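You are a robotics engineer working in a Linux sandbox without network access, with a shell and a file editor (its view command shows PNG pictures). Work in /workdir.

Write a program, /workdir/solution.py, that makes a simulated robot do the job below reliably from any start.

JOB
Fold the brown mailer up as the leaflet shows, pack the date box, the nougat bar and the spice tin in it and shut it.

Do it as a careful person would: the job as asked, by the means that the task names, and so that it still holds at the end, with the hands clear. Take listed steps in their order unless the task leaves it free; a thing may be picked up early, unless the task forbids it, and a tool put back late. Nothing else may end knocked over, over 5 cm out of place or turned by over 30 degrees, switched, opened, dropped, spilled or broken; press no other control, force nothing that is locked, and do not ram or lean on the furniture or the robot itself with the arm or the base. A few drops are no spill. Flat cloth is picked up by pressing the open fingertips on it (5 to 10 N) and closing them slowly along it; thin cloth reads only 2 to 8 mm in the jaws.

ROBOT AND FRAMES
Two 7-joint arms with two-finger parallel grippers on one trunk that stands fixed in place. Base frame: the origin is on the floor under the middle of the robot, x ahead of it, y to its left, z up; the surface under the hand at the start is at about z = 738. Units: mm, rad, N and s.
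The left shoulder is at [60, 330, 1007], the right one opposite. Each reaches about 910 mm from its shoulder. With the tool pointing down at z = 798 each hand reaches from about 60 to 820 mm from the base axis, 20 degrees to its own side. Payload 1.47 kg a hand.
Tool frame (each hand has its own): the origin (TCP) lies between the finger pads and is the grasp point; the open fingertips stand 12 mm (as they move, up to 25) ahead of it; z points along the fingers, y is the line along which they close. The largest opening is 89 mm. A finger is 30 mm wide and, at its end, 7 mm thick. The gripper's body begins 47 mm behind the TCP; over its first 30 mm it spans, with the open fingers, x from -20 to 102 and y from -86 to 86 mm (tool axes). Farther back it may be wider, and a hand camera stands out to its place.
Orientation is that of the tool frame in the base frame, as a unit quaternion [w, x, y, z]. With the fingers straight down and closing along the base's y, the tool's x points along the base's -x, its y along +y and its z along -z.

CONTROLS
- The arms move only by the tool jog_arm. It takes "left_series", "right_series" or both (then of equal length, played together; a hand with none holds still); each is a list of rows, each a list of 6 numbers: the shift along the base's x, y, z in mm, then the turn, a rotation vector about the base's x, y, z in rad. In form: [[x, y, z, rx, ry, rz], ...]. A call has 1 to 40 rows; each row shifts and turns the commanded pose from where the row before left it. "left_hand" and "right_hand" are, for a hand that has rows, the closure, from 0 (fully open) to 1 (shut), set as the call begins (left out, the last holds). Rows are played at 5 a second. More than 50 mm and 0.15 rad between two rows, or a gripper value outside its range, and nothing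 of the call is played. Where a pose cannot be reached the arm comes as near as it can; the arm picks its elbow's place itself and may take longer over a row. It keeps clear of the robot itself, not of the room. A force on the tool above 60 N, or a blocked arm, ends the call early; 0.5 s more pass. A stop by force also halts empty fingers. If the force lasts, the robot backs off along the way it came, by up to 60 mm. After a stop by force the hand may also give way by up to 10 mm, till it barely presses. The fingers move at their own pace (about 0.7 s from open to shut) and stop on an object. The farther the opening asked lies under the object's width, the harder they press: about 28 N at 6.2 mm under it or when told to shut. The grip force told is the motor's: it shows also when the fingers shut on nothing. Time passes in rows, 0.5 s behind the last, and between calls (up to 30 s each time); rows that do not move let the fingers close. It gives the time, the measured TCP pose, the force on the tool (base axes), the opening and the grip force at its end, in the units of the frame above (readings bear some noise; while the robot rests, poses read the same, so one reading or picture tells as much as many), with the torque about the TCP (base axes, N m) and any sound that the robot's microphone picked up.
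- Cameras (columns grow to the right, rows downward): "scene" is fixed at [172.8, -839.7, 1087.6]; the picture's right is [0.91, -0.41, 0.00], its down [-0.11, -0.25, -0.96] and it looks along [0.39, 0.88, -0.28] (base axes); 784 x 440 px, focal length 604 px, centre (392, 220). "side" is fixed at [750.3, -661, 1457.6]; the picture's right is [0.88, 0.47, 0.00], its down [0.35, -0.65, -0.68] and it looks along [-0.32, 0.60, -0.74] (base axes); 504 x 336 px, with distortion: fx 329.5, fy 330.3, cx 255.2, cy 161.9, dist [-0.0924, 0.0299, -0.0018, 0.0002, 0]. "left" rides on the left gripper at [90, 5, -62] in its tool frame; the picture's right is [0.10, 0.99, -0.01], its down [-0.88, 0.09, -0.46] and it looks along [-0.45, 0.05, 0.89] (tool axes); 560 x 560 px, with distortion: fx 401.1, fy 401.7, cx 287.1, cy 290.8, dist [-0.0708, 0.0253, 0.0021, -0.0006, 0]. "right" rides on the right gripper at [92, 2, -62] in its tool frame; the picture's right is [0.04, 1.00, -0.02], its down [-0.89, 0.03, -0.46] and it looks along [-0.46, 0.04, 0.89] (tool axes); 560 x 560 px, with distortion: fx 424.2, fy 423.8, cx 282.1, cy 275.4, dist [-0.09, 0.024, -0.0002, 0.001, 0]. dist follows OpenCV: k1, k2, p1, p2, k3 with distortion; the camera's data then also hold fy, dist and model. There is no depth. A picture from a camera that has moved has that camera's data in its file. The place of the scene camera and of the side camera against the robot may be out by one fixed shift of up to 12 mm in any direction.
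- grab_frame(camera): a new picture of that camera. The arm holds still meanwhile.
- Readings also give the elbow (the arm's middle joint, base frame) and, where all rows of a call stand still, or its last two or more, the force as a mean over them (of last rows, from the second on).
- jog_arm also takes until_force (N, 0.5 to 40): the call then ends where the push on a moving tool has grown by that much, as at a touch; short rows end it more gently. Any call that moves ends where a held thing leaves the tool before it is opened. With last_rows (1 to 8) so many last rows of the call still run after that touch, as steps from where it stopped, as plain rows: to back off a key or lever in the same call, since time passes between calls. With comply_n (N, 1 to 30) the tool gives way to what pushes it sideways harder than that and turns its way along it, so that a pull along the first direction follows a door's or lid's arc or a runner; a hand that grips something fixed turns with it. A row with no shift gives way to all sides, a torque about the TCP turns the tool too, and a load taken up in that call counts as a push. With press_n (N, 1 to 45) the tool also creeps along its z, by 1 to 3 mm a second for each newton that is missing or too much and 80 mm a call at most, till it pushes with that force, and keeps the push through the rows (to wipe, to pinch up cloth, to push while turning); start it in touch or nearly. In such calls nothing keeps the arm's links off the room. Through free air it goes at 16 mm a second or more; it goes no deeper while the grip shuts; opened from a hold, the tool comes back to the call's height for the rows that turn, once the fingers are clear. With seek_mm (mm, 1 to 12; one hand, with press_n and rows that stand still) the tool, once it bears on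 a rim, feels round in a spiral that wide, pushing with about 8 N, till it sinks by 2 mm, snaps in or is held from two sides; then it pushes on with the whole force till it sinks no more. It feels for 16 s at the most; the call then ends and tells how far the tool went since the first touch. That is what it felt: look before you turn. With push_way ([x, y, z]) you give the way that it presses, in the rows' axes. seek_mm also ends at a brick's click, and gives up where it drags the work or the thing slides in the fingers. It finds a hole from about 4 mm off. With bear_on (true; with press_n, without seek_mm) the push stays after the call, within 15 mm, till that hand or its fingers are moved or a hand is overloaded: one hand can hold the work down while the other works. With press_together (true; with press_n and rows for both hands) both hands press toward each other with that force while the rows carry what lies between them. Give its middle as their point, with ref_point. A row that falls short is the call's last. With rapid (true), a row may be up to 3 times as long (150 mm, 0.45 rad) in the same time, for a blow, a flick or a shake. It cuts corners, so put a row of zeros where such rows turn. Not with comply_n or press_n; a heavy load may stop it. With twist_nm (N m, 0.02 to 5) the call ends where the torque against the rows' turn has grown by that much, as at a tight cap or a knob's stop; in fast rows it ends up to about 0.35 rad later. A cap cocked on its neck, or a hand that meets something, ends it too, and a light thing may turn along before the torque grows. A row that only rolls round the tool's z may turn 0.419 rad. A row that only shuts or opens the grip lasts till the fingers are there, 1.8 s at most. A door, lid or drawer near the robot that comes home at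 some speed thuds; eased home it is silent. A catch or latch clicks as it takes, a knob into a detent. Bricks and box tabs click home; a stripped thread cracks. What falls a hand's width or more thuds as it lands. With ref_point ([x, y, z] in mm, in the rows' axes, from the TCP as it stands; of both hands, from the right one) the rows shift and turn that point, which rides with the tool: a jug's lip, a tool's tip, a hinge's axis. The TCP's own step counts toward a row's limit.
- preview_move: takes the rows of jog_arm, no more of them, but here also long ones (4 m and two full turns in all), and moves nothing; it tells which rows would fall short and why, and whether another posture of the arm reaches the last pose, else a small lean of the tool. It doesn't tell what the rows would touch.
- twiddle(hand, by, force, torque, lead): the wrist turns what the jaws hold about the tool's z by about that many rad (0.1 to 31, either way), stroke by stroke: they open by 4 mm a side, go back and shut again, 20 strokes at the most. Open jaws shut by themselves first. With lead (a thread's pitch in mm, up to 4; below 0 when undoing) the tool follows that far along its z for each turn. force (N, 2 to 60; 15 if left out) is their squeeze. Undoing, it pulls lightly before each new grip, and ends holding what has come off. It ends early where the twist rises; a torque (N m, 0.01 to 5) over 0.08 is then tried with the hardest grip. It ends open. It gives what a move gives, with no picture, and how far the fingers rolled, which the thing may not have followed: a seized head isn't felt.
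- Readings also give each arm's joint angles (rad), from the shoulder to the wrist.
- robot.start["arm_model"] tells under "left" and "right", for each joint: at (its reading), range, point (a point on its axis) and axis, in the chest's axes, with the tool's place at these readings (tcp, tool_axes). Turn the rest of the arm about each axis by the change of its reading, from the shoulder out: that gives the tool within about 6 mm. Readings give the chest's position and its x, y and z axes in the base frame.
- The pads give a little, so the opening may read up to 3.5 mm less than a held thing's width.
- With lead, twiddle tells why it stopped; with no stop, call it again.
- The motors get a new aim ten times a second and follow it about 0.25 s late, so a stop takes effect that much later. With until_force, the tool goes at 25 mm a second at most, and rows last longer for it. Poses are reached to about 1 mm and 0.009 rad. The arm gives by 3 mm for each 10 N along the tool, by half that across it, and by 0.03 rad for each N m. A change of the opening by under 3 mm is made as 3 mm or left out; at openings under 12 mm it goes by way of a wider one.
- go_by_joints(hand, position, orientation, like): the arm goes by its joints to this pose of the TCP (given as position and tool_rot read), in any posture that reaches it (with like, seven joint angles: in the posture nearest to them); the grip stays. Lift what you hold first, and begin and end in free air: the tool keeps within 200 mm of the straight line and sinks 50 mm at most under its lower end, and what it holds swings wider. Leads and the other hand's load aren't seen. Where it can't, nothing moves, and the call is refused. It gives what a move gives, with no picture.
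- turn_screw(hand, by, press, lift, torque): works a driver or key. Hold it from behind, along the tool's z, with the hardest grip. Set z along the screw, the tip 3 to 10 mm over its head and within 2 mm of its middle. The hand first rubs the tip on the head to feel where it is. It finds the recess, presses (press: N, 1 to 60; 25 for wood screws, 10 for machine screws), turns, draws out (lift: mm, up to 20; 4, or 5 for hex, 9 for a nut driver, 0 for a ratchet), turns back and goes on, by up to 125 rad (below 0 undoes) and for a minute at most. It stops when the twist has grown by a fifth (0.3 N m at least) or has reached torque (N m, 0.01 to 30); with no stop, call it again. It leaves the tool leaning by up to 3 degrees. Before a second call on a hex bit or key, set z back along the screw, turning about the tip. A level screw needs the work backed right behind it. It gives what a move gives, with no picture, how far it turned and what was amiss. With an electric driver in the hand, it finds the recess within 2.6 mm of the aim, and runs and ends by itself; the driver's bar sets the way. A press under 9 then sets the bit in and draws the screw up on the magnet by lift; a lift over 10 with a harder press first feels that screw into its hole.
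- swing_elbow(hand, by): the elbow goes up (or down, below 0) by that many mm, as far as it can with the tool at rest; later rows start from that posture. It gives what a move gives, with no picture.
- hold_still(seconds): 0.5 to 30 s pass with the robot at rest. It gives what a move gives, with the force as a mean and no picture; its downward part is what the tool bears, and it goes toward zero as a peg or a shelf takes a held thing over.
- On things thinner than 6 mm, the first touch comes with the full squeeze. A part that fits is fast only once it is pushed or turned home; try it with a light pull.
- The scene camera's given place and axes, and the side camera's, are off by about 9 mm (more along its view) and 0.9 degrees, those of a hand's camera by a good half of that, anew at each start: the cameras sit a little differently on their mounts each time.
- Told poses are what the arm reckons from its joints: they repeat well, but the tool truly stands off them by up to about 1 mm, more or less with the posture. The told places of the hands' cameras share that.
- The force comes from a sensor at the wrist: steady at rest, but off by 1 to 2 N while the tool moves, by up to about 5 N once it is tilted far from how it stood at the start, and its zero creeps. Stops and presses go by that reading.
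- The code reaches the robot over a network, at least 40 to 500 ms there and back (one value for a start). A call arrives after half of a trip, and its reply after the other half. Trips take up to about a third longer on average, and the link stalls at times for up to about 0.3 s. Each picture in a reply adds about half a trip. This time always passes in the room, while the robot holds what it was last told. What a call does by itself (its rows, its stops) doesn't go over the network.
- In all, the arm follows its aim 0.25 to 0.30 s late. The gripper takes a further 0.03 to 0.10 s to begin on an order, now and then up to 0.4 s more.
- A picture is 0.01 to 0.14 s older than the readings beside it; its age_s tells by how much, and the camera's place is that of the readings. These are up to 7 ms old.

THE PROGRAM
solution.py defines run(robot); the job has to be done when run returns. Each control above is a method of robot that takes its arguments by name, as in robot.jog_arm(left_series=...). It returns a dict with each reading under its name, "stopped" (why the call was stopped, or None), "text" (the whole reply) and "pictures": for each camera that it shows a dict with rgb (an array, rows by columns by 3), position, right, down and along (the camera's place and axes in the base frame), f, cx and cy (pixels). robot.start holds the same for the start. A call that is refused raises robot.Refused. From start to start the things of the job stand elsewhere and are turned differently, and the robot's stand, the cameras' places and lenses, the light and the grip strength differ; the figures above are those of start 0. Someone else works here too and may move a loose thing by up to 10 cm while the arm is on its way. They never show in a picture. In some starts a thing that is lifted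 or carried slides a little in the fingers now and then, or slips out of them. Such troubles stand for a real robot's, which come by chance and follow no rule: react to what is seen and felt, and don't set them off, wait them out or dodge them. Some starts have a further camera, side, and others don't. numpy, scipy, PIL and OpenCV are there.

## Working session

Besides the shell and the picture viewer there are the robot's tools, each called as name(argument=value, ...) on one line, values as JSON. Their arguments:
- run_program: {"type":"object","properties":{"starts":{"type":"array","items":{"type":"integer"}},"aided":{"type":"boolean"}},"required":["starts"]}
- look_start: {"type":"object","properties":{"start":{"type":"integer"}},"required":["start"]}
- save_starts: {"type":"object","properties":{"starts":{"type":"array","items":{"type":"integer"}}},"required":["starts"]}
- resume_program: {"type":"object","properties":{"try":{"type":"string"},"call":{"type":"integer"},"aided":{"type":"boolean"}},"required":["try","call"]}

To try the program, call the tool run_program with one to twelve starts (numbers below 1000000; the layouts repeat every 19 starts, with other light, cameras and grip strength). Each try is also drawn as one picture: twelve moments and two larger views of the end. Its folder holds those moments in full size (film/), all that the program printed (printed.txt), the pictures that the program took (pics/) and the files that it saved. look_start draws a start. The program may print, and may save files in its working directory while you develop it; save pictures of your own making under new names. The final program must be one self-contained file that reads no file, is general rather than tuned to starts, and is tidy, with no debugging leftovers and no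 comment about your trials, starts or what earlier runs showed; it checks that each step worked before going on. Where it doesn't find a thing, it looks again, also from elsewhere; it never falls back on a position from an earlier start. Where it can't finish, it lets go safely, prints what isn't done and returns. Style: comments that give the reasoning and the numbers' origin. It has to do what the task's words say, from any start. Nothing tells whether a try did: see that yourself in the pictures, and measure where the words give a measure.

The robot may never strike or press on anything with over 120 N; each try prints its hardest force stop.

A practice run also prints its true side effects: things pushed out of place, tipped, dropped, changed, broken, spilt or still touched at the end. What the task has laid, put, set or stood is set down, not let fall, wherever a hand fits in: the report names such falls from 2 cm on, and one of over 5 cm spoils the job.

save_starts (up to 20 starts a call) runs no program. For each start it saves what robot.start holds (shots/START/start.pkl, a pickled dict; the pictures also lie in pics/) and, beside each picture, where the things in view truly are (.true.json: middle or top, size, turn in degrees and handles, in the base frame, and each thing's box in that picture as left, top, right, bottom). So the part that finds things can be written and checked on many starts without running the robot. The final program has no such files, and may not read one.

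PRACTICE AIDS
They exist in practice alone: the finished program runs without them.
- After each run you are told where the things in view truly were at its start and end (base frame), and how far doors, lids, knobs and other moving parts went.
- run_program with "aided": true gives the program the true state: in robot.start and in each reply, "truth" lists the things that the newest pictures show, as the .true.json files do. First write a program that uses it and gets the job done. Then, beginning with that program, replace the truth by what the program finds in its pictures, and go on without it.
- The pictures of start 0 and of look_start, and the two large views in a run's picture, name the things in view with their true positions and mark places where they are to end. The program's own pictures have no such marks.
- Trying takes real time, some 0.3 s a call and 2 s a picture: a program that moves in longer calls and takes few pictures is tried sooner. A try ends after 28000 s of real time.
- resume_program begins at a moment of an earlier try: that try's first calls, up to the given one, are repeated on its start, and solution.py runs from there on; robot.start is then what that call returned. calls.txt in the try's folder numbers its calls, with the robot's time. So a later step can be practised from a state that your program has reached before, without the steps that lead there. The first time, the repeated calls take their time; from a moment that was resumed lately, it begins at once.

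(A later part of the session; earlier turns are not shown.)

```bash
cd /workdir && cat src/a_model.py src/b_vision.py
```

```text
"""Fold the brown mailer, pack the date box, the nougat bar and the spice tin, and shut it.

The flat blank is slid to a spot between the arms, lid toward the robot, so that each hand has
one side of it. From then on one hand holds the mailer while the other folds, in the leaflet's
order: front and back wall, ears, outer side walls, inner side walls, the lid's flaps. Then the
goods go in and the lid is shut. Card springs back, so a flap that has to stand by itself is bent
well past its place and held there for some seconds.

Mailer frame: the origin is under the middle of the bottom, x runs along the long side, y toward
the lid and z up. Lengths are in mm, angles in degrees, forces in N.
"""
from collections import namedtuple

import cv2
import numpy as np
from scipy.ndimage import map_coordinates, uniform_filter1d
from scipy.optimize import least_squares
from scipy.spatial.transform import Rotation

HANDS = ("left", "right")
SIDE = {"left": 1, "right": -1}
OTHER = {"left": "right", "right": "left"}


class Setback(Exception):
    """A step did not work; it can be tried again after a new look."""


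def rotation(vector):
    return Rotation.from_rotvec(vector, degrees=True).as_matrix()


def cos_sin(angle):
    return np.cos(np.radians(angle)), np.sin(np.radians(angle))


def nearest(angle, to, period=360):
    """The angle, shifted by whole periods to lie as near as it can to another."""
    return to + (angle - to + period / 2) % period - period / 2


def rectangle(x0, x1, y0, y1):
    return [(x0, y0), (x1, y0), (x1, y1), (x0, y1)]


# ---------------------------------------------------------------------------------------------
# The mailer

# Measures of the die cut. The creases lie in the middle of the card's thickness.
CARD = 3.0
WALL_Y = 56.5        # creases of the front and the back wall
WALL = 59.0          # height of the front wall
EAR_X = 87.3         # creases of the ears, and the middle of a finished side wall
SIDE_X = 90.7        # creases of the outer side walls
WING_X = 79.5        # creases of the lid's wings
HINGE_Z = 59.4       # height of the lid's crease when the back wall stands
LID = 110.0          # from the lid's crease to that of the tuck flap
RIM = 61.0           # height of the finished box
PIVOT = np.array([0.0, 49.0, 0.0])   # middle of the smallest circle (235 mm) round the blank

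Panel = namedtuple("Panel", "parent hinge axis outline")


def die_cut():
    """The blank's panels, parents first. Left and right are those of the hand on that side."""
    tuck = [(75, 224.3), (75, 254.5), (72, 265.5), (64, 273.5), (53, 276.5)]
    ear = [(87.5, 59.5), (136, 59.7), (140, 64), (140, 97.5), (115, 111.5), (87.5, 113.3)]
    wing = [(79.5, 117.5), (87, 119), (95, 123), (104, 130), (115, 143), (128.5, 164),
            (128.5, 200.5), (79.5, 217.5)]
    panels = {
        "bottom": (None, (0, 0), (0, 0), rectangle(-SIDE_X, SIDE_X, -WALL_Y, WALL_Y)),
        "front": ("bottom", (0, -WALL_Y), (-1, 0), rectangle(-EAR_X, EAR_X, -115.5, -WALL_Y)),
        "back": ("bottom", (0, WALL_Y), (1, 0), rectangle(-EAR_X, EAR_X, WALL_Y, 114.4)),
        "lid": ("back", (0, 114.4), (1, 0), rectangle(-WING_X, WING_X, 114.4, 224.3)),
        "tuck": ("lid", (0, 224.3), (1, 0), tuck + [(-x, y) for x, y in tuck[::-1]]),
    }
    for hand, sign in SIDE.items():
        for name, parent, x, outline in (
                ("front ear", "front", EAR_X, [(x, -y) for x, y in ear]),
                ("back ear", "back", EAR_X, ear),
                ("wing", "lid", WING_X, wing),
                ("outer", "bottom", SIDE_X, rectangle(SIDE_X, 148.8, -58.5, 58.5)),
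                ("top", f"{hand} outer", 148.8, rectangle(148.8, 155.6, -54.5, 54.5)),
                ("inner", f"{hand} top", 155.6,
                 [(155.6, -54.5), (212.5, -51), (212.5, 51), (155.6, 54.5)])):
            panels[f"{hand} {name}"] = (parent, (sign * x, 0), (0, -sign),
                                        np.multiply(outline, (sign, 1)))
    return {name: Panel(parent, np.r_[hinge, 0.0], np.r_[axis, 0.0], np.array(outline, float))
            for name, (parent, hinge, axis, outline) in panels.items()}


PANELS = die_cut()
NAMES = list(PANELS)


def edge_samples(spacing=6.0):
    """Points along all edges of the flat panels: panel number, point, way along, way outward."""
    samples = []
    for number, panel in enumerate(PANELS.values()):
        corners = np.c_[panel.outline, np.zeros(len(panel.outline))]
        for a, b in zip(corners, np.roll(corners, -1, 0)):
            length = np.linalg.norm(b - a)
            along = (b - a) / length
            outward = np.cross(along, (0, 0, 1))
            outward *= np.sign(outward @ (a - corners.mean(0)))
            count = max(1, round(length / spacing))
            samples += [(number, a + (b - a) * (k + 0.5) / count, along, outward)
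                        for k in range(count)]
    return [np.array(column) for column in zip(*samples)]


EDGES = edge_samples()
Silhouette = namedtuple("Silhouette", "panel flat points outward")


class Mailer:
    """Where the mailer is believed to be, and how far each of its creases is folded."""

    def __init__(self, origin, yaw):
        self.origin = np.array(origin, float)
        self.yaw = yaw
        self.folds = dict.fromkeys(PANELS, 0.0)

    def to_base(self, points):
        return np.asarray(points) @ rotation((0, 0, self.yaw)).T + self.origin

    def from_base(self, points):
        return (np.asarray(points) - self.origin) @ rotation((0, 0, self.yaw))

    def frames(self):
        """For each panel, the turn and the shift that take it from the flat blank to its place."""
        frames = {None: (rotation((0, 0, self.yaw)), self.origin + (0, 0, CARD / 2))}
        creases = rotation([panel.axis * self.folds[name] for name, panel in PANELS.items()])
        for (name, panel), crease in zip(PANELS.items(), creases):
            turn, shift = frames[panel.parent]
            frames[name] = (turn @ crease, shift + turn @ (panel.hinge - crease @ panel.hinge))
        return [np.array(column) for column in zip(*(frames[name] for name in PANELS))]

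    def silhouette(self, eye):
        """The edge points that a camera at eye sees against the background."""
        panel, flat, along, outward = EDGES
        turns, shifts = self.frames()
        turn = turns[panel]
        points = np.einsum("nij,nj->ni", turn, flat) + shifts[panel]
        across = np.cross(np.einsum("nij,nj->ni", turn, along), points - eye)
        across /= np.linalg.norm(across, axis=1, keepdims=True)
        across *= np.where(np.einsum("nij,nj,ni->n", turn, outward, across) < 0, -1, 1)[:, None]
        # Of the card's two faces, the one that sticks out farther makes the silhouette.
        face = np.sign(np.sum(turn[:, :, 2] * across, axis=1, keepdims=True)) * CARD / 2
        points += face * turn[:, :, 2]
        free = np.ones(len(points), bool)
        for gap in (1.0, 4.0, 7.0):
            rays = points + gap * across - eye
            for other, other_turn, shift in zip(PANELS.values(), turns, shifts):
                start, way = (eye - shift) @ other_turn, rays @ other_turn
                hit = start[:2] - way[:, :2] * start[2] / (way[:, 2:] + 1e-9)
                sides = np.roll(other.outline, -1, 0) - other.outline
                offset = hit[:, None] - other.outline
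                left_of = sides[:, 0] * offset[..., 1] > sides[:, 1] * offset[..., 0]
                free &= left_of.any(1) & ~left_of.all(1)
        return Silhouette(panel[free], (flat + face * (0, 0, 1))[free], points[free], across[free])


# ---------------------------------------------------------------------------------------------
# Seeing

# Length and width of each of the goods as it lies flat; they differ by some percent.
GOODS = {"date box": (115, 46), "nougat bar": (95, 32), "spice tin": (52, 52)}
GOODS_HEIGHT = 18.0

Good = namedtuple("Good", "centre yaw length width")


class Picture:
    """A hand camera's picture. mount is that camera's shift and turn against its told place."""

    def __init__(self, data, mount):
        self.position = np.array(data["position"], float)
        self.axes = np.array([data["right"], data["down"], data["along"]], float)
        self.focal = np.array([data["f"], data.get("fy", data["f"])], float)
        self.centre = np.array([data["cx"], data["cy"]], float) - 0.5
        self.dist = np.array(data.get("dist", np.zeros(5)), float)
        self.mount = mount
        # Ratios of the colour channels hardly change in shadow. The warmth of the blue table
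        # is about -0.4, that of brown card +0.4.
        smooth = cv2.GaussianBlur(np.asarray(data["rgb"], np.float32), (0, 0), 0.7)
        red, green, blue = np.log(smooth + 6).transpose(2, 0, 1)
        self.warmth = red - blue
        self.coloured = {"date box": np.minimum(green - red, green - blue) > 0.17,
                         "nougat bar": (red - green > 0.13) & (blue - green > -0.09),
                         "spice tin": (red - green > 0.33) & (red - blue > 0.75)}

    @property
    def eye(self):
        return self.position + self.mount[:3] @ self.axes

    def project(self, points):
        local = (points - self.eye) @ (rotation(self.mount[3:]) @ self.axes).T
        depth = np.maximum(local[..., 2], 1.0)
        x, y = local[..., 0] / depth, local[..., 1] / depth
        k1, k2, p1, p2, k3 = self.dist
        r = x * x + y * y
        gain = 1 + r * (k1 + r * (k2 + r * k3))
        gain = np.where(r < 1.5, gain, 10.0)   # the lens model holds only within the view
        bent = np.stack([x * gain + 2 * p1 * x * y + p2 * (r + 2 * x * x),
                         y * gain + p1 * (r + 2 * y * y) + 2 * p2 * x * y], -1)
        return bent * self.focal + self.centre

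    def sample(self, image, points):
        """The image's values where these points show; NaN outside the picture."""
        pixels = self.project(points)
        return map_coordinates(np.asarray(image, np.float32), [pixels[..., 1], pixels[..., 0]],
                               order=1, cval=np.nan)

    def onto(self, pixels, z):
        """Where the rays of these pixels meet the level z."""
        bent = (np.reshape(pixels, (-1, 1, 2)) - self.centre) / self.focal
        straight = cv2.undistortPoints(bent, np.eye(3), self.dist)[:, 0]
        rays = np.c_[straight, np.ones(len(straight))] @ rotation(self.mount[3:]) @ self.axes
        eye = self.eye
        return eye[:2] + rays[:, :2] * (z - eye[2]) / np.minimum(rays[:, 2:], -0.05)


def contrast(picture, points, outward):
    """For each edge point, how much it has card inside and table outside, from -1 to 1."""
    inside, outside = (np.clip(picture.sample(picture.warmth, points + way * outward), -0.2, 0.3)
                       for way in (-1, 1))
    return np.nan_to_num(inside - outside) / 0.5


def search_mailer(mailer, pictures, reach, swing):
    """Try places within reach (x, y) and turns within swing, coarse to fine; keep the best."""
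    for step, turn_step in ((20, 10), (6, 3)):
        shifts = np.array([(x, y, 0) for x in np.arange(-reach[0], reach[0] + 1, step)
                           for y in np.arange(-reach[1], reach[1] + 1, step)])
        turns = np.arange(-swing, swing + 1, turn_step)
        scores = np.zeros((len(turns), len(shifts)))
        for picture in pictures:
            edge = mailer.silhouette(picture.eye)
            some = slice(None, None, max(1, len(edge.points) // 70))
            for row, turn in zip(scores, rotation(np.outer(turns, (0, 0, 1)))):
                points = (edge.points[some] - mailer.origin) @ turn.T + mailer.origin
                row += contrast(picture, points + shifts[:, None],
                                0.8 * step * edge.outward[some] @ turn.T).sum(1)
        best_turn, best_shift = np.unravel_index(scores.argmax(), scores.shape)
        mailer.origin += shifts[best_shift]
        mailer.yaw = nearest(mailer.yaw + turns[best_turn], 90)
        reach, swing = (24, 24), 12


def find_edges(picture, edge, reach):
    """How far outward (mm) of each silhouette point the card ends; NaN where no end shows."""
    offsets = np.arange(-reach - 4, reach + 4.1, 0.5)
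    profile = picture.sample(picture.warmth,
                             edge.points[:, None] + offsets[:, None] * edge.outward[:, None])
    seen = ~np.isnan(profile).any(1)
    profile = np.clip(np.nan_to_num(profile), -0.6, 0.5)
    level = uniform_filter1d(profile, 5, axis=1)
    at = (level[:, 5:-11] - level[:, 11:-5]).argmax(1) + 8
    rows = np.arange(len(at))
    card, ground = level[rows, at - 6], level[rows, at + 6]
    # The share of card colour in a window across the edge gives its place within the window.
    window = profile[rows[:, None], at[:, None] + np.arange(-4, 5)]
    share = (window - ground[:, None]) / np.maximum(card - ground, 0.01)[:, None]
    found = offsets[at] + 0.5 * (np.clip(share, 0, 1).sum(1) - 4.5)
    return np.where(seen & (card > 0.15) & (ground < 0.05) & (card - ground > 0.3), found, np.nan)


def fit_mailer(mailer, pictures, creases=(), height=False, mounts=()):
    """Fit the mailer's place to the card's edges, and with it the named creases, the table's
    height or the cameras' mounts. Gives the share of the silhouette that was found."""
    def apply(values):
        mailer.origin[:2], mailer.yaw = values[:2], values[2]
        rest = list(values[3:])
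        if height:
            mailer.origin[2] = rest.pop(0)
        for name in creases:
            mailer.folds[name] = rest.pop(0)
        for mount, part in zip(mounts, np.reshape(rest, (-1, 6))):
            mount[:] = part

    def misfit(values):
        apply(values)
        turns, shifts = mailer.frames()
        errors = []
        for picture, panel, flat, target, normal in matches:
            points = np.einsum("nij,nj->ni", turns[panel], flat) + shifts[panel]
            errors.append(np.sum((picture.project(points) - target) * normal, axis=1))
        return np.concatenate(errors + [(values - prior) / spread])

    # A weak pull toward the present values steadies whatever the pictures don't show.
    prior = np.concatenate([mailer.origin[:2], [mailer.yaw], [mailer.origin[2]] * height,
                            [mailer.folds[name] for name in creases], *mounts])
    spread = np.array([100.0] * (3 + height) + [30.0] * len(creases)
                      + [10, 10, 10, 1, 1, 1] * len(mounts))
    values = prior
    for reach in (14, 7, 3):
        matches, in_view = [], 0
        for picture in pictures:
            edge = mailer.silhouette(picture.eye)
            in_view += np.isfinite(picture.sample(picture.warmth, edge.points)).sum()
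            offset = find_edges(picture, edge, reach)
            ok = np.isfinite(offset)
            found = edge.points[ok] + offset[ok, None] * edge.outward[ok]
            target = picture.project(found)
            normal = picture.project(found + edge.outward[ok]) - target
            normal /= np.sum(normal ** 2, axis=1, keepdims=True)   # errors come out in mm
            matches.append((picture, edge.panel[ok], edge.flat[ok], target, normal))
        values = least_squares(misfit, values, loss="cauchy", f_scale=reach / 4, x_scale="jac",
                               max_nfev=20).x
        errors = misfit(values)[:-len(prior)]
    return np.sum(np.abs(errors) < (4.0 if height else 1.5)) / max(in_view, 40)


def scan_crease(mailer, pictures, name, angles):
    """The one of these angles at which most of the panel's edges show, and by how many edge
    points it beats the typical angle."""
    before = mailer.folds[name]
    scores = np.zeros(len(angles))
    for k, angle in enumerate(angles):
        mailer.folds[name] = angle
        for picture in pictures:
            edge = mailer.silhouette(picture.eye)
            scores[k] += contrast(picture, edge.points, 3 * edge.outward).sum()
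    mailer.folds[name] = before
    return float(angles[scores.argmax()]), scores.max() - np.median(scores)


def find_good(name, pictures, floor):
    """The patch of that good's colour that has its size best, if it lies at the level floor."""
    best, best_error = None, 1.0
    for picture in pictures:
        mask = cv2.morphologyEx(picture.coloured[name].astype(np.uint8), cv2.MORPH_CLOSE,
                                np.ones((5, 5), np.uint8))
        for contour in cv2.findContours(mask, cv2.RETR_EXTERNAL, cv2.CHAIN_APPROX_SIMPLE)[0]:
            hull = cv2.convexHull(contour)
            if cv2.contourArea(hull) < 300 or hull.min() < 2 or hull.max() > min(mask.shape) - 3:
                continue
            # The patch shows the top and some sides. What it covers both at the level of the
            # top and at that of the foot is the footprint.
            foot, top = (picture.onto(hull, z).astype(np.float32)
                         for z in (floor + 2, floor + GOODS_HEIGHT))
            area, footprint = cv2.intersectConvexConvex(foot, top)
            if area < 500:
                continue
            centre, (length, width), yaw = cv2.minAreaRect(footprint)
            if length < width:
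                length, width, yaw = width, length, yaw + 90
            slant = np.linalg.norm(centre - picture.eye[:2]) / (picture.eye[2] - floor)
            error = (abs(length / GOODS[name][0] - 1) / 0.35 + abs(width / GOODS[name][1] - 1) / 0.8
                     + 0.2 * slant)
            round_it = np.c_[centre + (length / 2 + 12) * np.c_[cos_sin(np.arange(0, 360, 10))],
                             np.full(36, floor)]
            on_table = np.mean(picture.sample(picture.warmth, round_it) < 0) > 0.3
            if error < best_error and on_table:
                best, best_error = Good(np.array(centre), yaw, length, width), error
    return best
```

```bash
cd /workdir && cat src/c_hands.py
```

```text
# ---------------------------------------------------------------------------------------------
# Moving

SHOULDER = {"left": np.array([60.0, 330, 1007]), "right": np.array([60.0, -330, 1007])}
FULL = 88.7          # the largest opening
HALF_FINGER = 15.0   # half a finger's width
PAD = 6.5            # a fingertip's thickness; from 8 mm behind the tip on it is twice that


def tip_reach(opening):
    """How far the fingertips stand ahead of the TCP. The fingers swing on 55 mm links, which
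    gives 12 mm when they are open and 24.4 mm when they are shut."""
    return np.sqrt(55.0 ** 2 - (opening / 2 - 9) ** 2) - 29.9


def pose(x, y, z, turn=0.0, lean=(0.0, 0.0), opening=0.0, point=(0.0, 0.0, 0.0)):
    """A hand's pose as nine numbers that can be blended.

    x, y, z is where a point of the fingers is; point gives that point in the tool's axes, from
    the middle between the fingertips at this opening. The fingers point down with the camera
    toward the bearing turn; then the wrist is leaned toward +x and +y by lean."""
    return np.array([x, y, z, turn, *lean, point[0], point[1], point[2] + tip_reach(opening)])


def tool_frame(p):
    axes = rotation((-p[5], p[4], 0)) @ rotation((0, 0, p[3])) @ np.diag([1.0, -1, -1])
    return p[:3] - axes @ p[6:], axes


def turn_and_lean(axes, near):
    """The reverse of tool_frame; of the turns that are 360 apart, the one nearest to near."""
    up = -axes[:, 2]
    level = np.hypot(up[0], up[1])
    lean = np.degrees(np.arctan2(level, up[2])) * up[:2] / max(level, 1e-9)
    camera = rotation((lean[1], -lean[0], 0)) @ axes[:, 0]
    return nearest(np.degrees(np.arctan2(camera[1], camera[0])), near), lean


def raised(p, by):
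    return p + by * np.eye(9)[2]


def bearing(hand, place):
    """From the shoulder to a place. With the camera turned this way the wrist is mid-range."""
    return np.degrees(np.arctan2(place[1] - SHOULDER[hand][1], place[0] - SHOULDER[hand][0]))


def stretch(hand, p):
    """From the shoulder to the wrist joint, which the arm model has 247 mm behind the TCP and
    76 mm beside the tool's axis. The straight arm spans 644 mm."""
    tcp, axes = tool_frame(p)
    x, y, z = (SHOULDER[hand] - tcp) @ axes
    return np.hypot(np.hypot(x, y) - 76, z + 247)


class Hands:
    """Both arms, moved along paths of poses in the base frame."""

    def __init__(self, robot):
        self.robot = robot
        self.reading = robot.start
        self.clicks = 0
        # jog_arm takes steps from the commanded pose, so that pose is tracked here.
        self.aim = {hand: pose(0, 0, 0) for hand in HANDS}
        for hand in HANDS:
            self.resync(hand)

    def force(self, hand):
        return np.array(self.reading[f"{hand}_wrist_force"], float)

    def opening(self, hand):
        return self.reading[f"{hand}_gripper_width"]

    def measured(self, hand):
        """The measured pose, for the same point of the fingers as the last aim."""
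        w, x, y, z = self.reading[f"{hand}_tool_rot"]
        axes = Rotation.from_quat([x, y, z, w]).as_matrix()
        tcp = np.array(self.reading[f"{hand}_position"], float)
        # The last joint tells how far the wrist is wound, which the orientation alone doesn't.
        wound = SIDE[hand] * np.degrees(self.reading[f"{hand}_joint angles"][6])
        turn, lean = turn_and_lean(axes, bearing(hand, tcp) + wound)
        point = self.aim[hand][6:]
        return np.r_[tcp + axes @ point, turn, lean, point]

    def resync(self, hand):
        self.aim[hand] = self.measured(hand)

    def go_by_joints(self, hand, p, like):
        tcp, axes = tool_frame(p)
        x, y, z, w = Rotation.from_matrix(axes).as_quat().tolist()
        self.reading = self.robot.go_by_joints(hand=hand, position=tcp.tolist(),
                                               orientation=[w, x, y, z], like=like)
        self.resync(hand)

    def move(self, paths, openings=None, speed=150, **options):
        """Take each hand through its poses, at speed (mm/s) at most. True if a touch ended it."""
        track = {hand: [self.aim[hand]] for hand in paths}
        for goals in zip(*(np.atleast_2d(path) for path in paths.values())):
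            # Rows are played at 5 a second and may turn by 8.6 degrees.
            legs = [(poses[-1], goal) for poses, goal in zip(track.values(), goals)]
            rows = max(max(np.linalg.norm(tool_frame(b)[0] - tool_frame(a)[0]) / (speed / 5),
                           (abs(b[3] - a[3]) + np.linalg.norm(b[4:6] - a[4:6])) / 8.2, 1)
                       for a, b in legs)
            for poses, (a, b) in zip(track.values(), legs):
                poses += list(np.linspace(a, b, int(np.ceil(rows)) + 1)[1:])
        for hand, opening in (openings or {}).items():
            options[f"{hand}_hand"] = float(np.clip(1 - opening / FULL, 0, 1))
        ahead = {hand: poses[1:] for hand, poses in track.items()}
        stops = 0
        while any(ahead.values()):
            part = {hand: poses[:40] for hand, poses in ahead.items()}
            stopped = self.play(part, options)
            done = 40
            if stopped and "held thing left" in stopped and stops < 8:
                # This stop also comes when card slides off a finger that only pushed it, so the
                # path goes on; whoever carries something checks the opening.
                stops += 1
                done = int(np.argmin(sum(np.abs(np.array(poses) - self.aim[hand])[:, :6].sum(1)
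                                         for hand, poses in part.items())))
            elif stopped and "as was asked" in stopped:
                return True
            elif stopped:
                raise Setback(stopped)
            ahead = {hand: poses[done:] for hand, poses in ahead.items()}
        return False

    def play(self, part, options):
        """One call of jog_arm, a row for each pose. Gives why it ended early, or None."""
        series = {}
        for hand, poses in part.items():
            frames = [tool_frame(p) for p in [self.aim[hand]] + poses]
            series[f"{hand}_series"] = [
                np.r_[tcp - last_tcp, Rotation.from_matrix(axes @ last_axes.T).as_rotvec()].tolist()
                for (last_tcp, last_axes), (tcp, axes) in zip(frames, frames[1:])]
        self.reading = self.robot.jog_arm(**series, **options)
        self.clicks += self.reading["text"].count("click")
        stopped = self.reading["stopped"]
        if "out of reach" in self.reading["text"]:
            stopped = "a pose is out of reach"
        for hand, poses in part.items():
            self.aim[hand] = poses[-1]
            if stopped:
                self.resync(hand)
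        return stopped

    def grip(self, hand, opening):
        self.move({hand: [self.aim[hand]] * 2}, {hand: opening})
        return self.opening(hand)

    def bear_down(self, hand, force):
        """Press down, and keep pressing until this hand is moved again."""
        self.move({hand: [self.aim[hand]] * 5}, press_n=force, push_way=[0, 0, -1], bear_on=True)

    def lift(self, hand, by):
        """Straight up. A press has shifted the commanded pose, so it is read anew in free air."""
        self.move({hand: raised(self.aim[hand], by)})
        self.resync(hand)

    def wait(self, seconds):
        self.reading = self.robot.hold_still(seconds=seconds)
```

```bash
cd /workdir && cat tmp/e25.py; cat dev/xlib.py
```

```text
def begin(robot):
    x=X(robot,[509,-17,736.8],79); x.loc('side','scene'); return x
def other(h): return 'left' if h=='right' else 'right'
def hold(x,h,u,v=0,w=70,z=7,lean=22,n=35):
    L=lambda c:S(h,u,v,c,360,lean,0,t=(15,0,tipz(w)))
    x.do(h,'',[L(z+25),L(z)],w=w); x.press(h,n)
def up(x,h,dz=30): x.do(h,'',x.rel(h,dz=dz))
F=lambda a,b,c:P(a,b,c,-90,0,0,t=(-15,0,24.4))
def FA(a,r=42,u=20):
    c,s=cs(a); return F(u,-56.5-(59*c+1.5*s if a<90 else r*c+1.5*s),1.5+r*s-1.5*c)
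def pry(robot,x=None):
    x=x or begin(robot)
    x.go('turn',left=P(180,0,150,360),right=P(-180,-60,150,-90),left_hand=1-70/88.7,right_hand=1)
    hold(x,'left',62,4,80)
    x.go('',right=[F(20,-123,30),F(20,-123,6)])
    x.go('push',right=[F(20,-122,-1.2),F(20,-114,-1.2),F(20,-110,-1.2),F(20,-106.5,-1.2)])
    x.go('pry',right=[F(20,-47.5-59*cs(a)[0],-1.2+56*cs(a)[1]) for a in range(5,46,5)]+[FA(55,50),FA(70,44)])
    R=lambda a,b,c:P(a,b,c,-180,0,0,t=(-15,0,24.4))
    x.go('',right=[FA(60),FA(35),F(-20,-122,70),R(-110,0,70),R(-83,240,30),R(-83,240,6)])
    x.go('dn',right=R(-83,240,-1.5))
    z=-1.2 if x.FM('right')[2]>1.5 else -6
    x.go('push',right=[R(-82,240,z),R(-69,240,z)],step=3)
    A=lambda a,u=-69:R(u,56.5+183*cs(a)[0],z+183*cs(a)[1])
    for a in (15,30,45): x.go('pry%d'%a,right=[A(b) for b in range(a-12,a+1,3)])
    x.look('side')
    x.go('',right=[A(35),A(25),A(22,-90),R(-120,200,100)]); up(x,'left'); x.loc('side')
def walls(robot,x=None):
    x=x or begin(robot); hold(x,'left',185,0,80)
    x.go('',right=[F(-60,-60,100),F(40,-122,80),F(40,-122,15)])
    x.go('sweep',right=[FA(a,42,40) for a in range(28,133,8)]); x.look('side')
    x.r=robot.hold_still(seconds=15)
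    x.go('',right=[FA(a,42,40) for a in range(115,54,-15)]+[F(0,-100,120)]); x.look('side')
    R=lambda a,b,c,l=0,d=0:P(a,b,c,-90,0,l,t=(15,0,24.4-d))
    def A(a):
        c,s=cs(a); r=np.interp(a,[50,70,90,120],[219,200,195,48]); return R(30,56.5+r*c+1.5*s,1.5+r*s-1.5*c,np.interp(a,[15,35,55,105,130],[28,38,55,55,45]),np.interp(a,[50,70],[20,0]))
    x.go('',right=[R(0,100,140),R(30,295,130),R(30,295,36,20,20),R(30,278,36,26,20)])
    for a in (30,45,60): x.go('sw%d'%a,right=[A(b) for b in range(a-20 if a==30 else a-10,a+1,5)])
    x.look('side')
    x.go('sweep',right=[A(a) for a in range(65,131,5)]); x.look('side')
    x.r=robot.hold_still(seconds=15)
    x.go('',right=[A(a) for a in range(125,59,-5)]+[P(-190,160,170,-90,0,20),P(-200,60,120,-90)]); x.loc('side')
def ears(x,h):
    for e in (-1,1):
        def Q(k,n,a,z=6): return S(h,k,e*(56.5-n),z,270+e*np.interp(a,[30,90,130,150],[0,50,50,30]),np.interp(a,[25,80],[47,0])*(e>0),np.interp(a,[40,120],[0,-10])*(e>0))
        def A(a,r):
            c,s=cs(a); return Q(87.3+r*c+16.5*s,r*s-16.5*c,a,np.interp(a,[120,150],[21,13]))
        x.do(h,'',[Q(175,-56,0,80),Q(165,-56,0,21),Q(129,-56,0,21)],w=0)
        x.do(h,'ear',[A(a,np.interp(a,[0,90,150],[43,46,40])) for a in range(-5,156,10)]); x.r=x.robot.hold_still(seconds=8)
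        x.do(h,'back',[A(a,36) for a in range(135,59,-15)]+[Q(170,0,0,30)]); x.look('side')
def ears1(robot,x=None):
    x=x or begin(robot); ears(x,'right')


def G(h,c,z,w,y=0,l=0,ly=0): return S(h,c,y,z,270,l,ly,t=(0,0,tipz(w)))
def earclose(x,h):
    E=lambda z,w:S(h,87.3,0,z,360,0,0,t=(0,0,tipz(w)))
    x.do(h,'',[S(h,170,-20,90,360),E(80,56)],w=56)
    x.do(h,'catch',E(58,56),step=6)
    for w,z in ((44,54),(32,50.5),(22,47),(12,44)): x.do(h,'draw',[E(z,w)],w=w)
    x.look('side')
def pinch(x,h):
    x.do(h,'',[G(h,170,90,40,-15),G(h,87.3,80,40,-8,0,-4),G(h,87.3,5,40,0,0,-4)],w=40)
    x.do(h,'pinch',[G(h,87.3,5,3,0,0,-4)]*2,w=0)
def roll(x,h):
    o=other(h); g=x.cmd[o].copy(); gt=g.copy(); sg=1 if o=='left' else -1; gt[4]+=9*sg; gt[0]+=sg*(g[2])*.156; gt[2]+=1
    T=lambda k,z,ps,l,t:S(h,k,-8,z,ps,l,0,t=(15*t,6.5*(1-t),24.4))
    A=lambda a:T(90.7+104*cs(a)[0],104*cs(a)[1],np.interp(a,[50,90],[180,270]),np.interp(a,[50,90],[55,30]),np.interp(a,[50,90],[1,0]))
    B=lambda a:T(88+np.interp(a,[100,170],[45,38])*cs(a)[0],61+np.interp(a,[100,170],[45,38])*cs(a)[1],270,np.interp(a,[100,160],[30,0]),0)
    x.do(h,'',[T(200,110,270,20,1),T(230,60,180,55,1),T(228,29,180,55,1)],w=0)
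    x.do(o,'tilt',gt); x.look('side')
    x.do(h,'under',A(16))
    x.go('raise',**{h:A(30),o:g})
    if g[2]<10: x.press(o,15)
    x.do(h,'sweep',[A(a) for a in range(40,91,10)]+[B(a) for a in range(100,176,15)]); x.look('side')
    x.do(h,'open',G(h,84,63,60,-8),w=60,step=15)
    x.do(h,'down',G(h,83,42,60,-8),step=5,until_force=15); x.look('side')
    finish(x,h)
def finish(x,h):
    for xi,w,z in ((50,44,36),(58,36,20),(61,33,8)): x.do(h,'shut',G(h,xi+w/2,z,w,-4),w=w,step=8)
    x.look('side')
    x.do(h,'shut',[G(h,c,8,20,-4) for c in (80,83,85,86,87.3,87.3)],w=0); x.look('side')
    for k in range(3):
        if x.r[h+'_gripper_width']<11: break
        x.do(h,'wig',[G(h,87.3,9,20,-4,6),G(h,87.3,9,20,-4,6),G(h,87.3,8,20,-4)]); x.look('side')
    x.do(h,'rel',[G(h,87.3,8,20,-4)]*2,w=24); x.look('side')
    x.do(h,'',G(h,87.3,72,20,-4)); x.do(h,'',[G(h,86,72,0,-4),G(h,86,67,0,-4)],w=0)
    x.do(h,'top',G(h,86,52,0,-4),step=2,until_force=18); x.look('side')
    x.do(h,'',G(h,87.3,72,0,-4)); x.look('side')
def side2(robot,x=None):
    x=x or begin(robot); up(x,'left')
    x.go('',left=S('left',220,0,60,270),right=S('right',200,0,60,360,22)); hold(x,'right',185,0,70); ears(x,'left')
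def roll1(robot,x=None):
    x=x or begin(robot); earclose(x,'left'); up(x,'right'); pinch(x,'right'); up(x,'left',40); x.look('side'); roll(x,'left')
def grab(x,h,z=9):
    x.do(h,'',[G(h,87.3,72,30,-4)]*2+[G(h,87.3,z,9,-4)],w=30); x.do(h,'grab',[x.cmd[h]]*2,w=0)
def roll2(robot,x=None):
    x=x or begin(robot); grab(x,'left'); x.do('right','',x.rel('right',dz=3),w=20); up(x,'right',80); roll(x,'right')

def FR(h,p,R,t,ref):
    u=-R[:,2]; n=np.hypot(u[0],u[1]); l=np.degrees(np.arctan2(n,u[2]))*u[:2]/max(n,1e-9)
    Q=Rot.from_rotvec([-l[1],l[0],0],degrees=True).as_matrix().T@R; psi=np.degrees(np.arctan2(Q[1,0],Q[0,0]))
    return S(h,*p,ref+(psi-ref+180)%360-180,*l,t)
def K(h,u,z): return S(h,u,-56.5,z,360,22)
def wallhold(x,h):
    x.do(h,'',[S(h,170,-70,130,330),K(h,55,85),K(h,48,33)],w=30); x.do(h,'grab',[x.cmd[h]]*2,w=0); x.press(h,20)
def wallfree(x,h):
    x.do(h,'',[x.rel(h,dz=8)]*2,w=30); x.do(h,'',[K(h,55,85),K(h,200,130)])
def wing(x,h,top=150,first=True):
    W=lambda k,n,w=0:S(h,79.5+k,56.5-n,135,180,80,0,t=(15,-w/2,tipz(w)))
    def A(a,r):
        c,s=cs(a); b=np.interp(a,[30,50],[1,0]); return W(r*c+1.5*s-8.5*b,r*s-1.5*c-np.interp(a,[80,100],[6.5,-6.5])-6.8*b+np.interp(a,[0,20,90],[0,7,0]))
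    x.do(h,'',[S(h,230,-50,140,270,20),W(110,0),W(70,-28)]*first+[W(30,-28)],w=0)
    x.do(h,'wing',[A(a,np.interp(a,[30,50,80,100],[40,36,40,30])) for a in range(0,136,15)],step=8); x.look('side',h)
    x.do(h,'',[A(110,32),W(30,36)],step=12); x.do(h,'',[W(30,36,56)]*2,w=56); x.look('side')
    x.do(h,'wing',[W(10,36,56),W(-12,35,56),W(-30,27,56)],step=8); x.look('side',h)
    w=3.2+30*np.tan(np.radians(180-top))
    x.do(h,'sq',[W(-30,27,36)]*2,w=36); x.do(h,'sq',[W(-30,w-1.5,w)]*2,w=w); x.r=x.robot.hold_still(seconds=8); x.look('side',h)
    x.do(h,'',[W(-30,26,36)]*2,w=36); x.do(h,'',[W(-15,30,36),W(10,30,36)],step=10); x.do(h,'',W(80,30,36)); x.look('side',h)
def T(h,l,a,d=0):
    R0=tool(P(0,0,0,180,62,0))[1]; R=Rot.from_euler('x',l+a,degrees=True).as_matrix(); c,s=cs(l)
    return FR(h,np.array([0,56.5-110*s,59.4+110*c])+R@[42+d,0,29+d*.5],R@R0,(0,0,24.4),220)
def tuck(x,h):
    x.do(h,'',[S(h,200,0,170,230,30),T(h,0,0,70),T(h,0,0)],w=40); x.do(h,'pinch',[x.cmd[h]]*2,w=0)
    x.do(h,'tf',[T(h,-12*f,125*f) for f in np.linspace(.1,1,10)]); x.r=x.robot.hold_still(seconds=8); x.look('side')
    x.do(h,'back',[T(h,-12+12*f,125-50*f) for f in np.linspace(.2,1,5)]); x.do(h,'',[x.cmd[h]]*2,w=20); x.do(h,'',T(h,0,75,110)); x.look('side')
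def lidback(x,h):
    x.do(h,'',[T(h,0,72,110),T(h,0,72,50),T(h,0,72)],w=20); x.do(h,'pinch',[x.cmd[h]]*2,w=0)
    x.do(h,'tf',[T(h,-60*f,75) for f in np.linspace(.2,1,5)]); x.r=x.robot.hold_still(seconds=4); x.look('side')
    x.do(h,'back',[T(h,-45,75),T(h,-33,75)]); x.do(h,'',[x.cmd[h]]*2,w=20); x.do(h,'',T(h,-33,75,90)); x.look('side')
def lid1(robot,x=None):
    x=x or begin(robot); wallhold(x,'right'); tuck(x,'left'); wing(x,'left'); x.do('left','',S('left',220,-40,140,260,20)); wallfree(x,'right')
def lid2(robot,x=None):
    x=x or begin(robot); x.loc('side'); wallhold(x,'left'); wing(x,'right'); lidback(x,'right'); wallfree(x,'left'); x.do('right','',S('right',220,0,160,260,10)); x.look('side','scene')
def close(robot,x=None,h='right'):
    x=x or begin(robot); o=other(h)
    Hd=lambda u,z:S(o,u,0,z,180,82,0,t=(-15,0,tipz(50)))
    def C(a,sl,w,lean=0,dy=0,dz=0):
        c,s=cs(a); return S(h,0,56.5-sl*c+1.5*s+dy,59.4+sl*s+1.5*c+dz,360,0,lean,t=(0,-w/2,tipz(w)))
    def sl(a,th,w=56):
        c,s=cs(a); c2,s2=cs(th-a); return 110-(w-1.5/s-1.5/s2)/(c/s+c2/s2)/s-1.5*c/s
    x.go('',**{o:[S(o,220,-30,130,270,20),Hd(130,80),Hd(88,68)],h:[S(h,220,40,240,300),C(120,185,88,25,15),C(120,85,88,25,15)],o+'_hand':1-50/88.7,h+'_hand':0}); x.press(o,30); x.look('side')
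    x.do(h,'lid',[C(a,np.interp(a,[38,70],[93,85]),88,np.interp(a,[70,120],[0,25])) for a in list(range(120,45,-10))+[38]],step=12); x.look('side')
    x.do(h,'w',[C(38,93,56)]*2,w=56)
    x.do(h,'bend',[C(38,sl(38,t),56) for t in range(60,121,10)]); x.look('side')
    x.do(h,'enter',[C(a,sl(a,min(120,a+90)),56) for a in (34,30,26,22,19)]); x.look('side')
    x.do(h,'down',[C(15,65,56),C(10,78,56),C(5,92,56)]); x.look('side')
    for w in (38,20,0): x.do(h,'gather',C(4,92,w),w=w,step=4)
    x.do(h,'home',C(-5,92,0),step=2,until_force=25); x.look('side')
    x.do(h,'',C(0,92,0,dz=70),step=12); x.look('side','scene')
    x.do(o,'',[Hd(88,80),Hd(150,100)]); x.look('side','scene',h)
def run(robot):
    x=begin(robot); wing(x,'left',first=False); x.do('left','',S('left',220,-40,140,260,20)); wallfree(x,'right'); lid2(robot,x); x.loc('side'); close(robot,x)
import numpy as np, pickle
from scipy.spatial.transform import Rotation as Rot
_LOG=open('log.txt','w',buffering=1)
_print=print
def print(*a): _print(*a,file=_LOG)
def qmat(q): return Rot.from_quat([q[1],q[2],q[3],q[0]]).as_matrix()
def rz(a): return Rot.from_euler('z',a,degrees=True).as_matrix()
def tipz(w):
    y=w/2+26-35; return 59.1+np.sqrt(55**2-y*y)+61-150
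def P(x,y,z,psi,lx=0,ly=0,t=(0,0,24.4)): return np.array([x,y,z,psi,lx,ly,*t],float)
def tool(p):
    R=Rot.from_rotvec([-p[5],p[4],0],degrees=True).as_matrix()@rz(p[3])@np.diag([1.,-1,-1])
    return p[:3]-R@p[6:9],R
class X:
    def __init__(s,robot,o,yaw):
        s.robot=robot; s.r=robot.start; s.pics=[]; s.frame(o,yaw)
    def frame(s,o,yaw):
        s.o=np.array(o,float); s.M=rz(yaw); s.yaw=yaw; s.cmd={h:s.meas(h,(0,0,24.4)) for h in ('left','right')}
    def meas(s,h,t=None):
        t=s.cmd[h][6:9] if t is None else np.array(t)
        R=s.M.T@qmat(s.r[h+'_tool_rot']); p=s.M.T@(s.r[h+'_position']-s.o)+R@t
        u=-R[:,2]; n=np.hypot(u[0],u[1]); l=np.degrees(np.arctan2(n,u[2]))*u[:2]/max(n,1e-9)
        Q=Rot.from_rotvec([-l[1],l[0],0],degrees=True).as_matrix().T@R; psi=np.degrees(np.arctan2(Q[1,0],Q[0,0]))
        j=np.degrees(s.r[h+'_joint angles'][6]); g=(320+j if h=='left' else 40-j)-s.yaw
        return P(*p,g+(psi-g+180)%360-180,*l,t)
    def FM(s,h): return s.M.T@np.array(s.r[h+'_wrist_force'])
    def say(s,tag='',hs=('left','right')):
        ex=[l for l in s.r['text'].split('\n') if not l.startswith(('left_','right_','chest','time_s')) and 'joints allow' not in l]
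        f=lambda v:'['+' '.join('%.1f'%a for a in v)+']'
        print('%s t%.0f'%(tag,s.r['time_s']),*[h[0].upper()+f(s.meas(h)[:3])+'F'+f(s.FM(h))+'w%.1f'%s.r[h+'_gripper_width'] for h in hs],' | '.join(e[:170].replace('the force on the tool changed by as much as was asked; the commanded pose now lies on the row\'s line, as far along as the tool got','touch').replace('out of reach, approached as far as the arm can','OOR') for e in ex))
    def go(s,tag='',step=30,turn=8,left=None,right=None,**kw):
        paths={h:([p] if isinstance(p,np.ndarray) else p) for h,p in (('left',left),('right',right)) if p is not None}
        rows={h:[] for h in paths}
        for h in paths:
            m=s.meas(h)
            if np.linalg.norm(s.FM(h))<1.5 and np.linalg.norm(m[:3]-s.cmd[h][:3])>1.2: s.cmd[h]=m
        for i in range(len(next(iter(paths.values())))):
            n=1
            for h in paths:
                a,b=s.cmd[h],paths[h][i]; w=abs(b[3]-a[3])+np.linalg.norm(b[4:6]-a[4:6])
                n=max(n,int(np.ceil(max(np.linalg.norm(tool(b)[0]-tool(a)[0])/step,w/turn))))
            for h in paths:
                a,b=s.cmd[h],paths[h][i]; T=[tool(a+(b-a)*k/n) for k in range(n+1)]; s.cmd[h]=b
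                for (p0,R0),(p1,R1) in zip(T,T[1:]): rows[h].append(np.r_[s.M@(p1-p0),s.M@Rot.from_matrix(R1@R0.T).as_rotvec()].tolist())
        for k in range(0,len(rows[h]),40):
            s.r=s.robot.jog_arm(**{h+'_series':rows[h][k:k+40] for h in rows},**kw)
            if s.r['stopped'] or 'out of reach' in s.r['text']:
                for h in rows: s.cmd[h]=s.meas(h)
                if 'out of reach' in s.r['text']: s.say(tag); raise SystemError('reach')
                if 'held thing left' in s.r['text']: s.say(tag); return s.go(tag,step,turn,**{h:paths[h][-1] for h in paths},**kw)
                break
        s.say(tag,list(paths)); return s.r
    def grip(s,h,w): return s.go('grip',**{h:s.cmd[h],h+'_hand':float(np.clip(1-w/88.7,0,1))})
    def rel(s,h,dx=0,dy=0,dz=0): return s.cmd[h]+np.r_[dx,dy,dz,np.zeros(6)]
    def look(s,*cams):
        T={}
        for c in cams or ('scene',):
            r=s.robot.grab_frame(camera=c); s.pics.append((c,r['pictures'][c],{k:v for k,v in s.r.items() if k!='pictures'},r.get('truth')))
            for t in r.get('truth',[]): T[t['name']]=t
        ab=lambda n:''.join(w[0] for w in n.split()[2:]).upper()
        print('   angles',' '.join('%s=%.0f'%(ab(n),t['now']) for n,t in sorted(T.items()) if 'now' in t), [(t['centre'],t['yaw'],t['tilt']) for n,t in T.items() if n=='brown mailer'])
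        return T

    def loc(s,*cams):
        T=s.look(*cams); A=[];B=[]
        for n,p in (('front wall',(0,-56.5)),('back wall',(0,56.5)),('left outer wall',(-90.7,0)),('right outer wall',(90.7,0))):
            if 'brown mailer '+n in T: A.append(p); B.append(T['brown mailer '+n]['pivot'][:2])
        if 'brown mailer' in T: A.append((0,0)); B.append(T['brown mailer']['centre'][:2])
        a=np.array(A)@[1,1j]; b=np.array(B)@[1,1j]; r=np.vdot(a-a.mean(),b-b.mean()); r/=abs(r); o=b.mean()-r*a.mean()
        s.frame([o.real,o.imag,s.o[2]],np.degrees(np.angle(r))); print('   frame',s.o.round(1),round(s.yaw,1),len(A))
    def do(s,h,tag,p,**kw):
        if 'w' in kw: kw[h+'_hand']=float(np.clip(1-kw.pop('w')/88.7,0,1))
        return s.go(tag,**{h:p},**kw)
    def press(s,h,n=30): return s.do(h,'press',[s.cmd[h]]*5,press_n=n,bear_on=True,push_way=[0,0,-1])
def S(h,x,y,z,psi,lx=0,ly=0,t=(0,0,24.4)):
    return P(x,y,z,psi,lx,ly,t) if h=='left' else P(-x,y,z,180-psi,-lx,ly,(t[0],-t[1],t[2]))
def cs(a): return np.cos(np.radians(a)),np.sin(np.radians(a))
```

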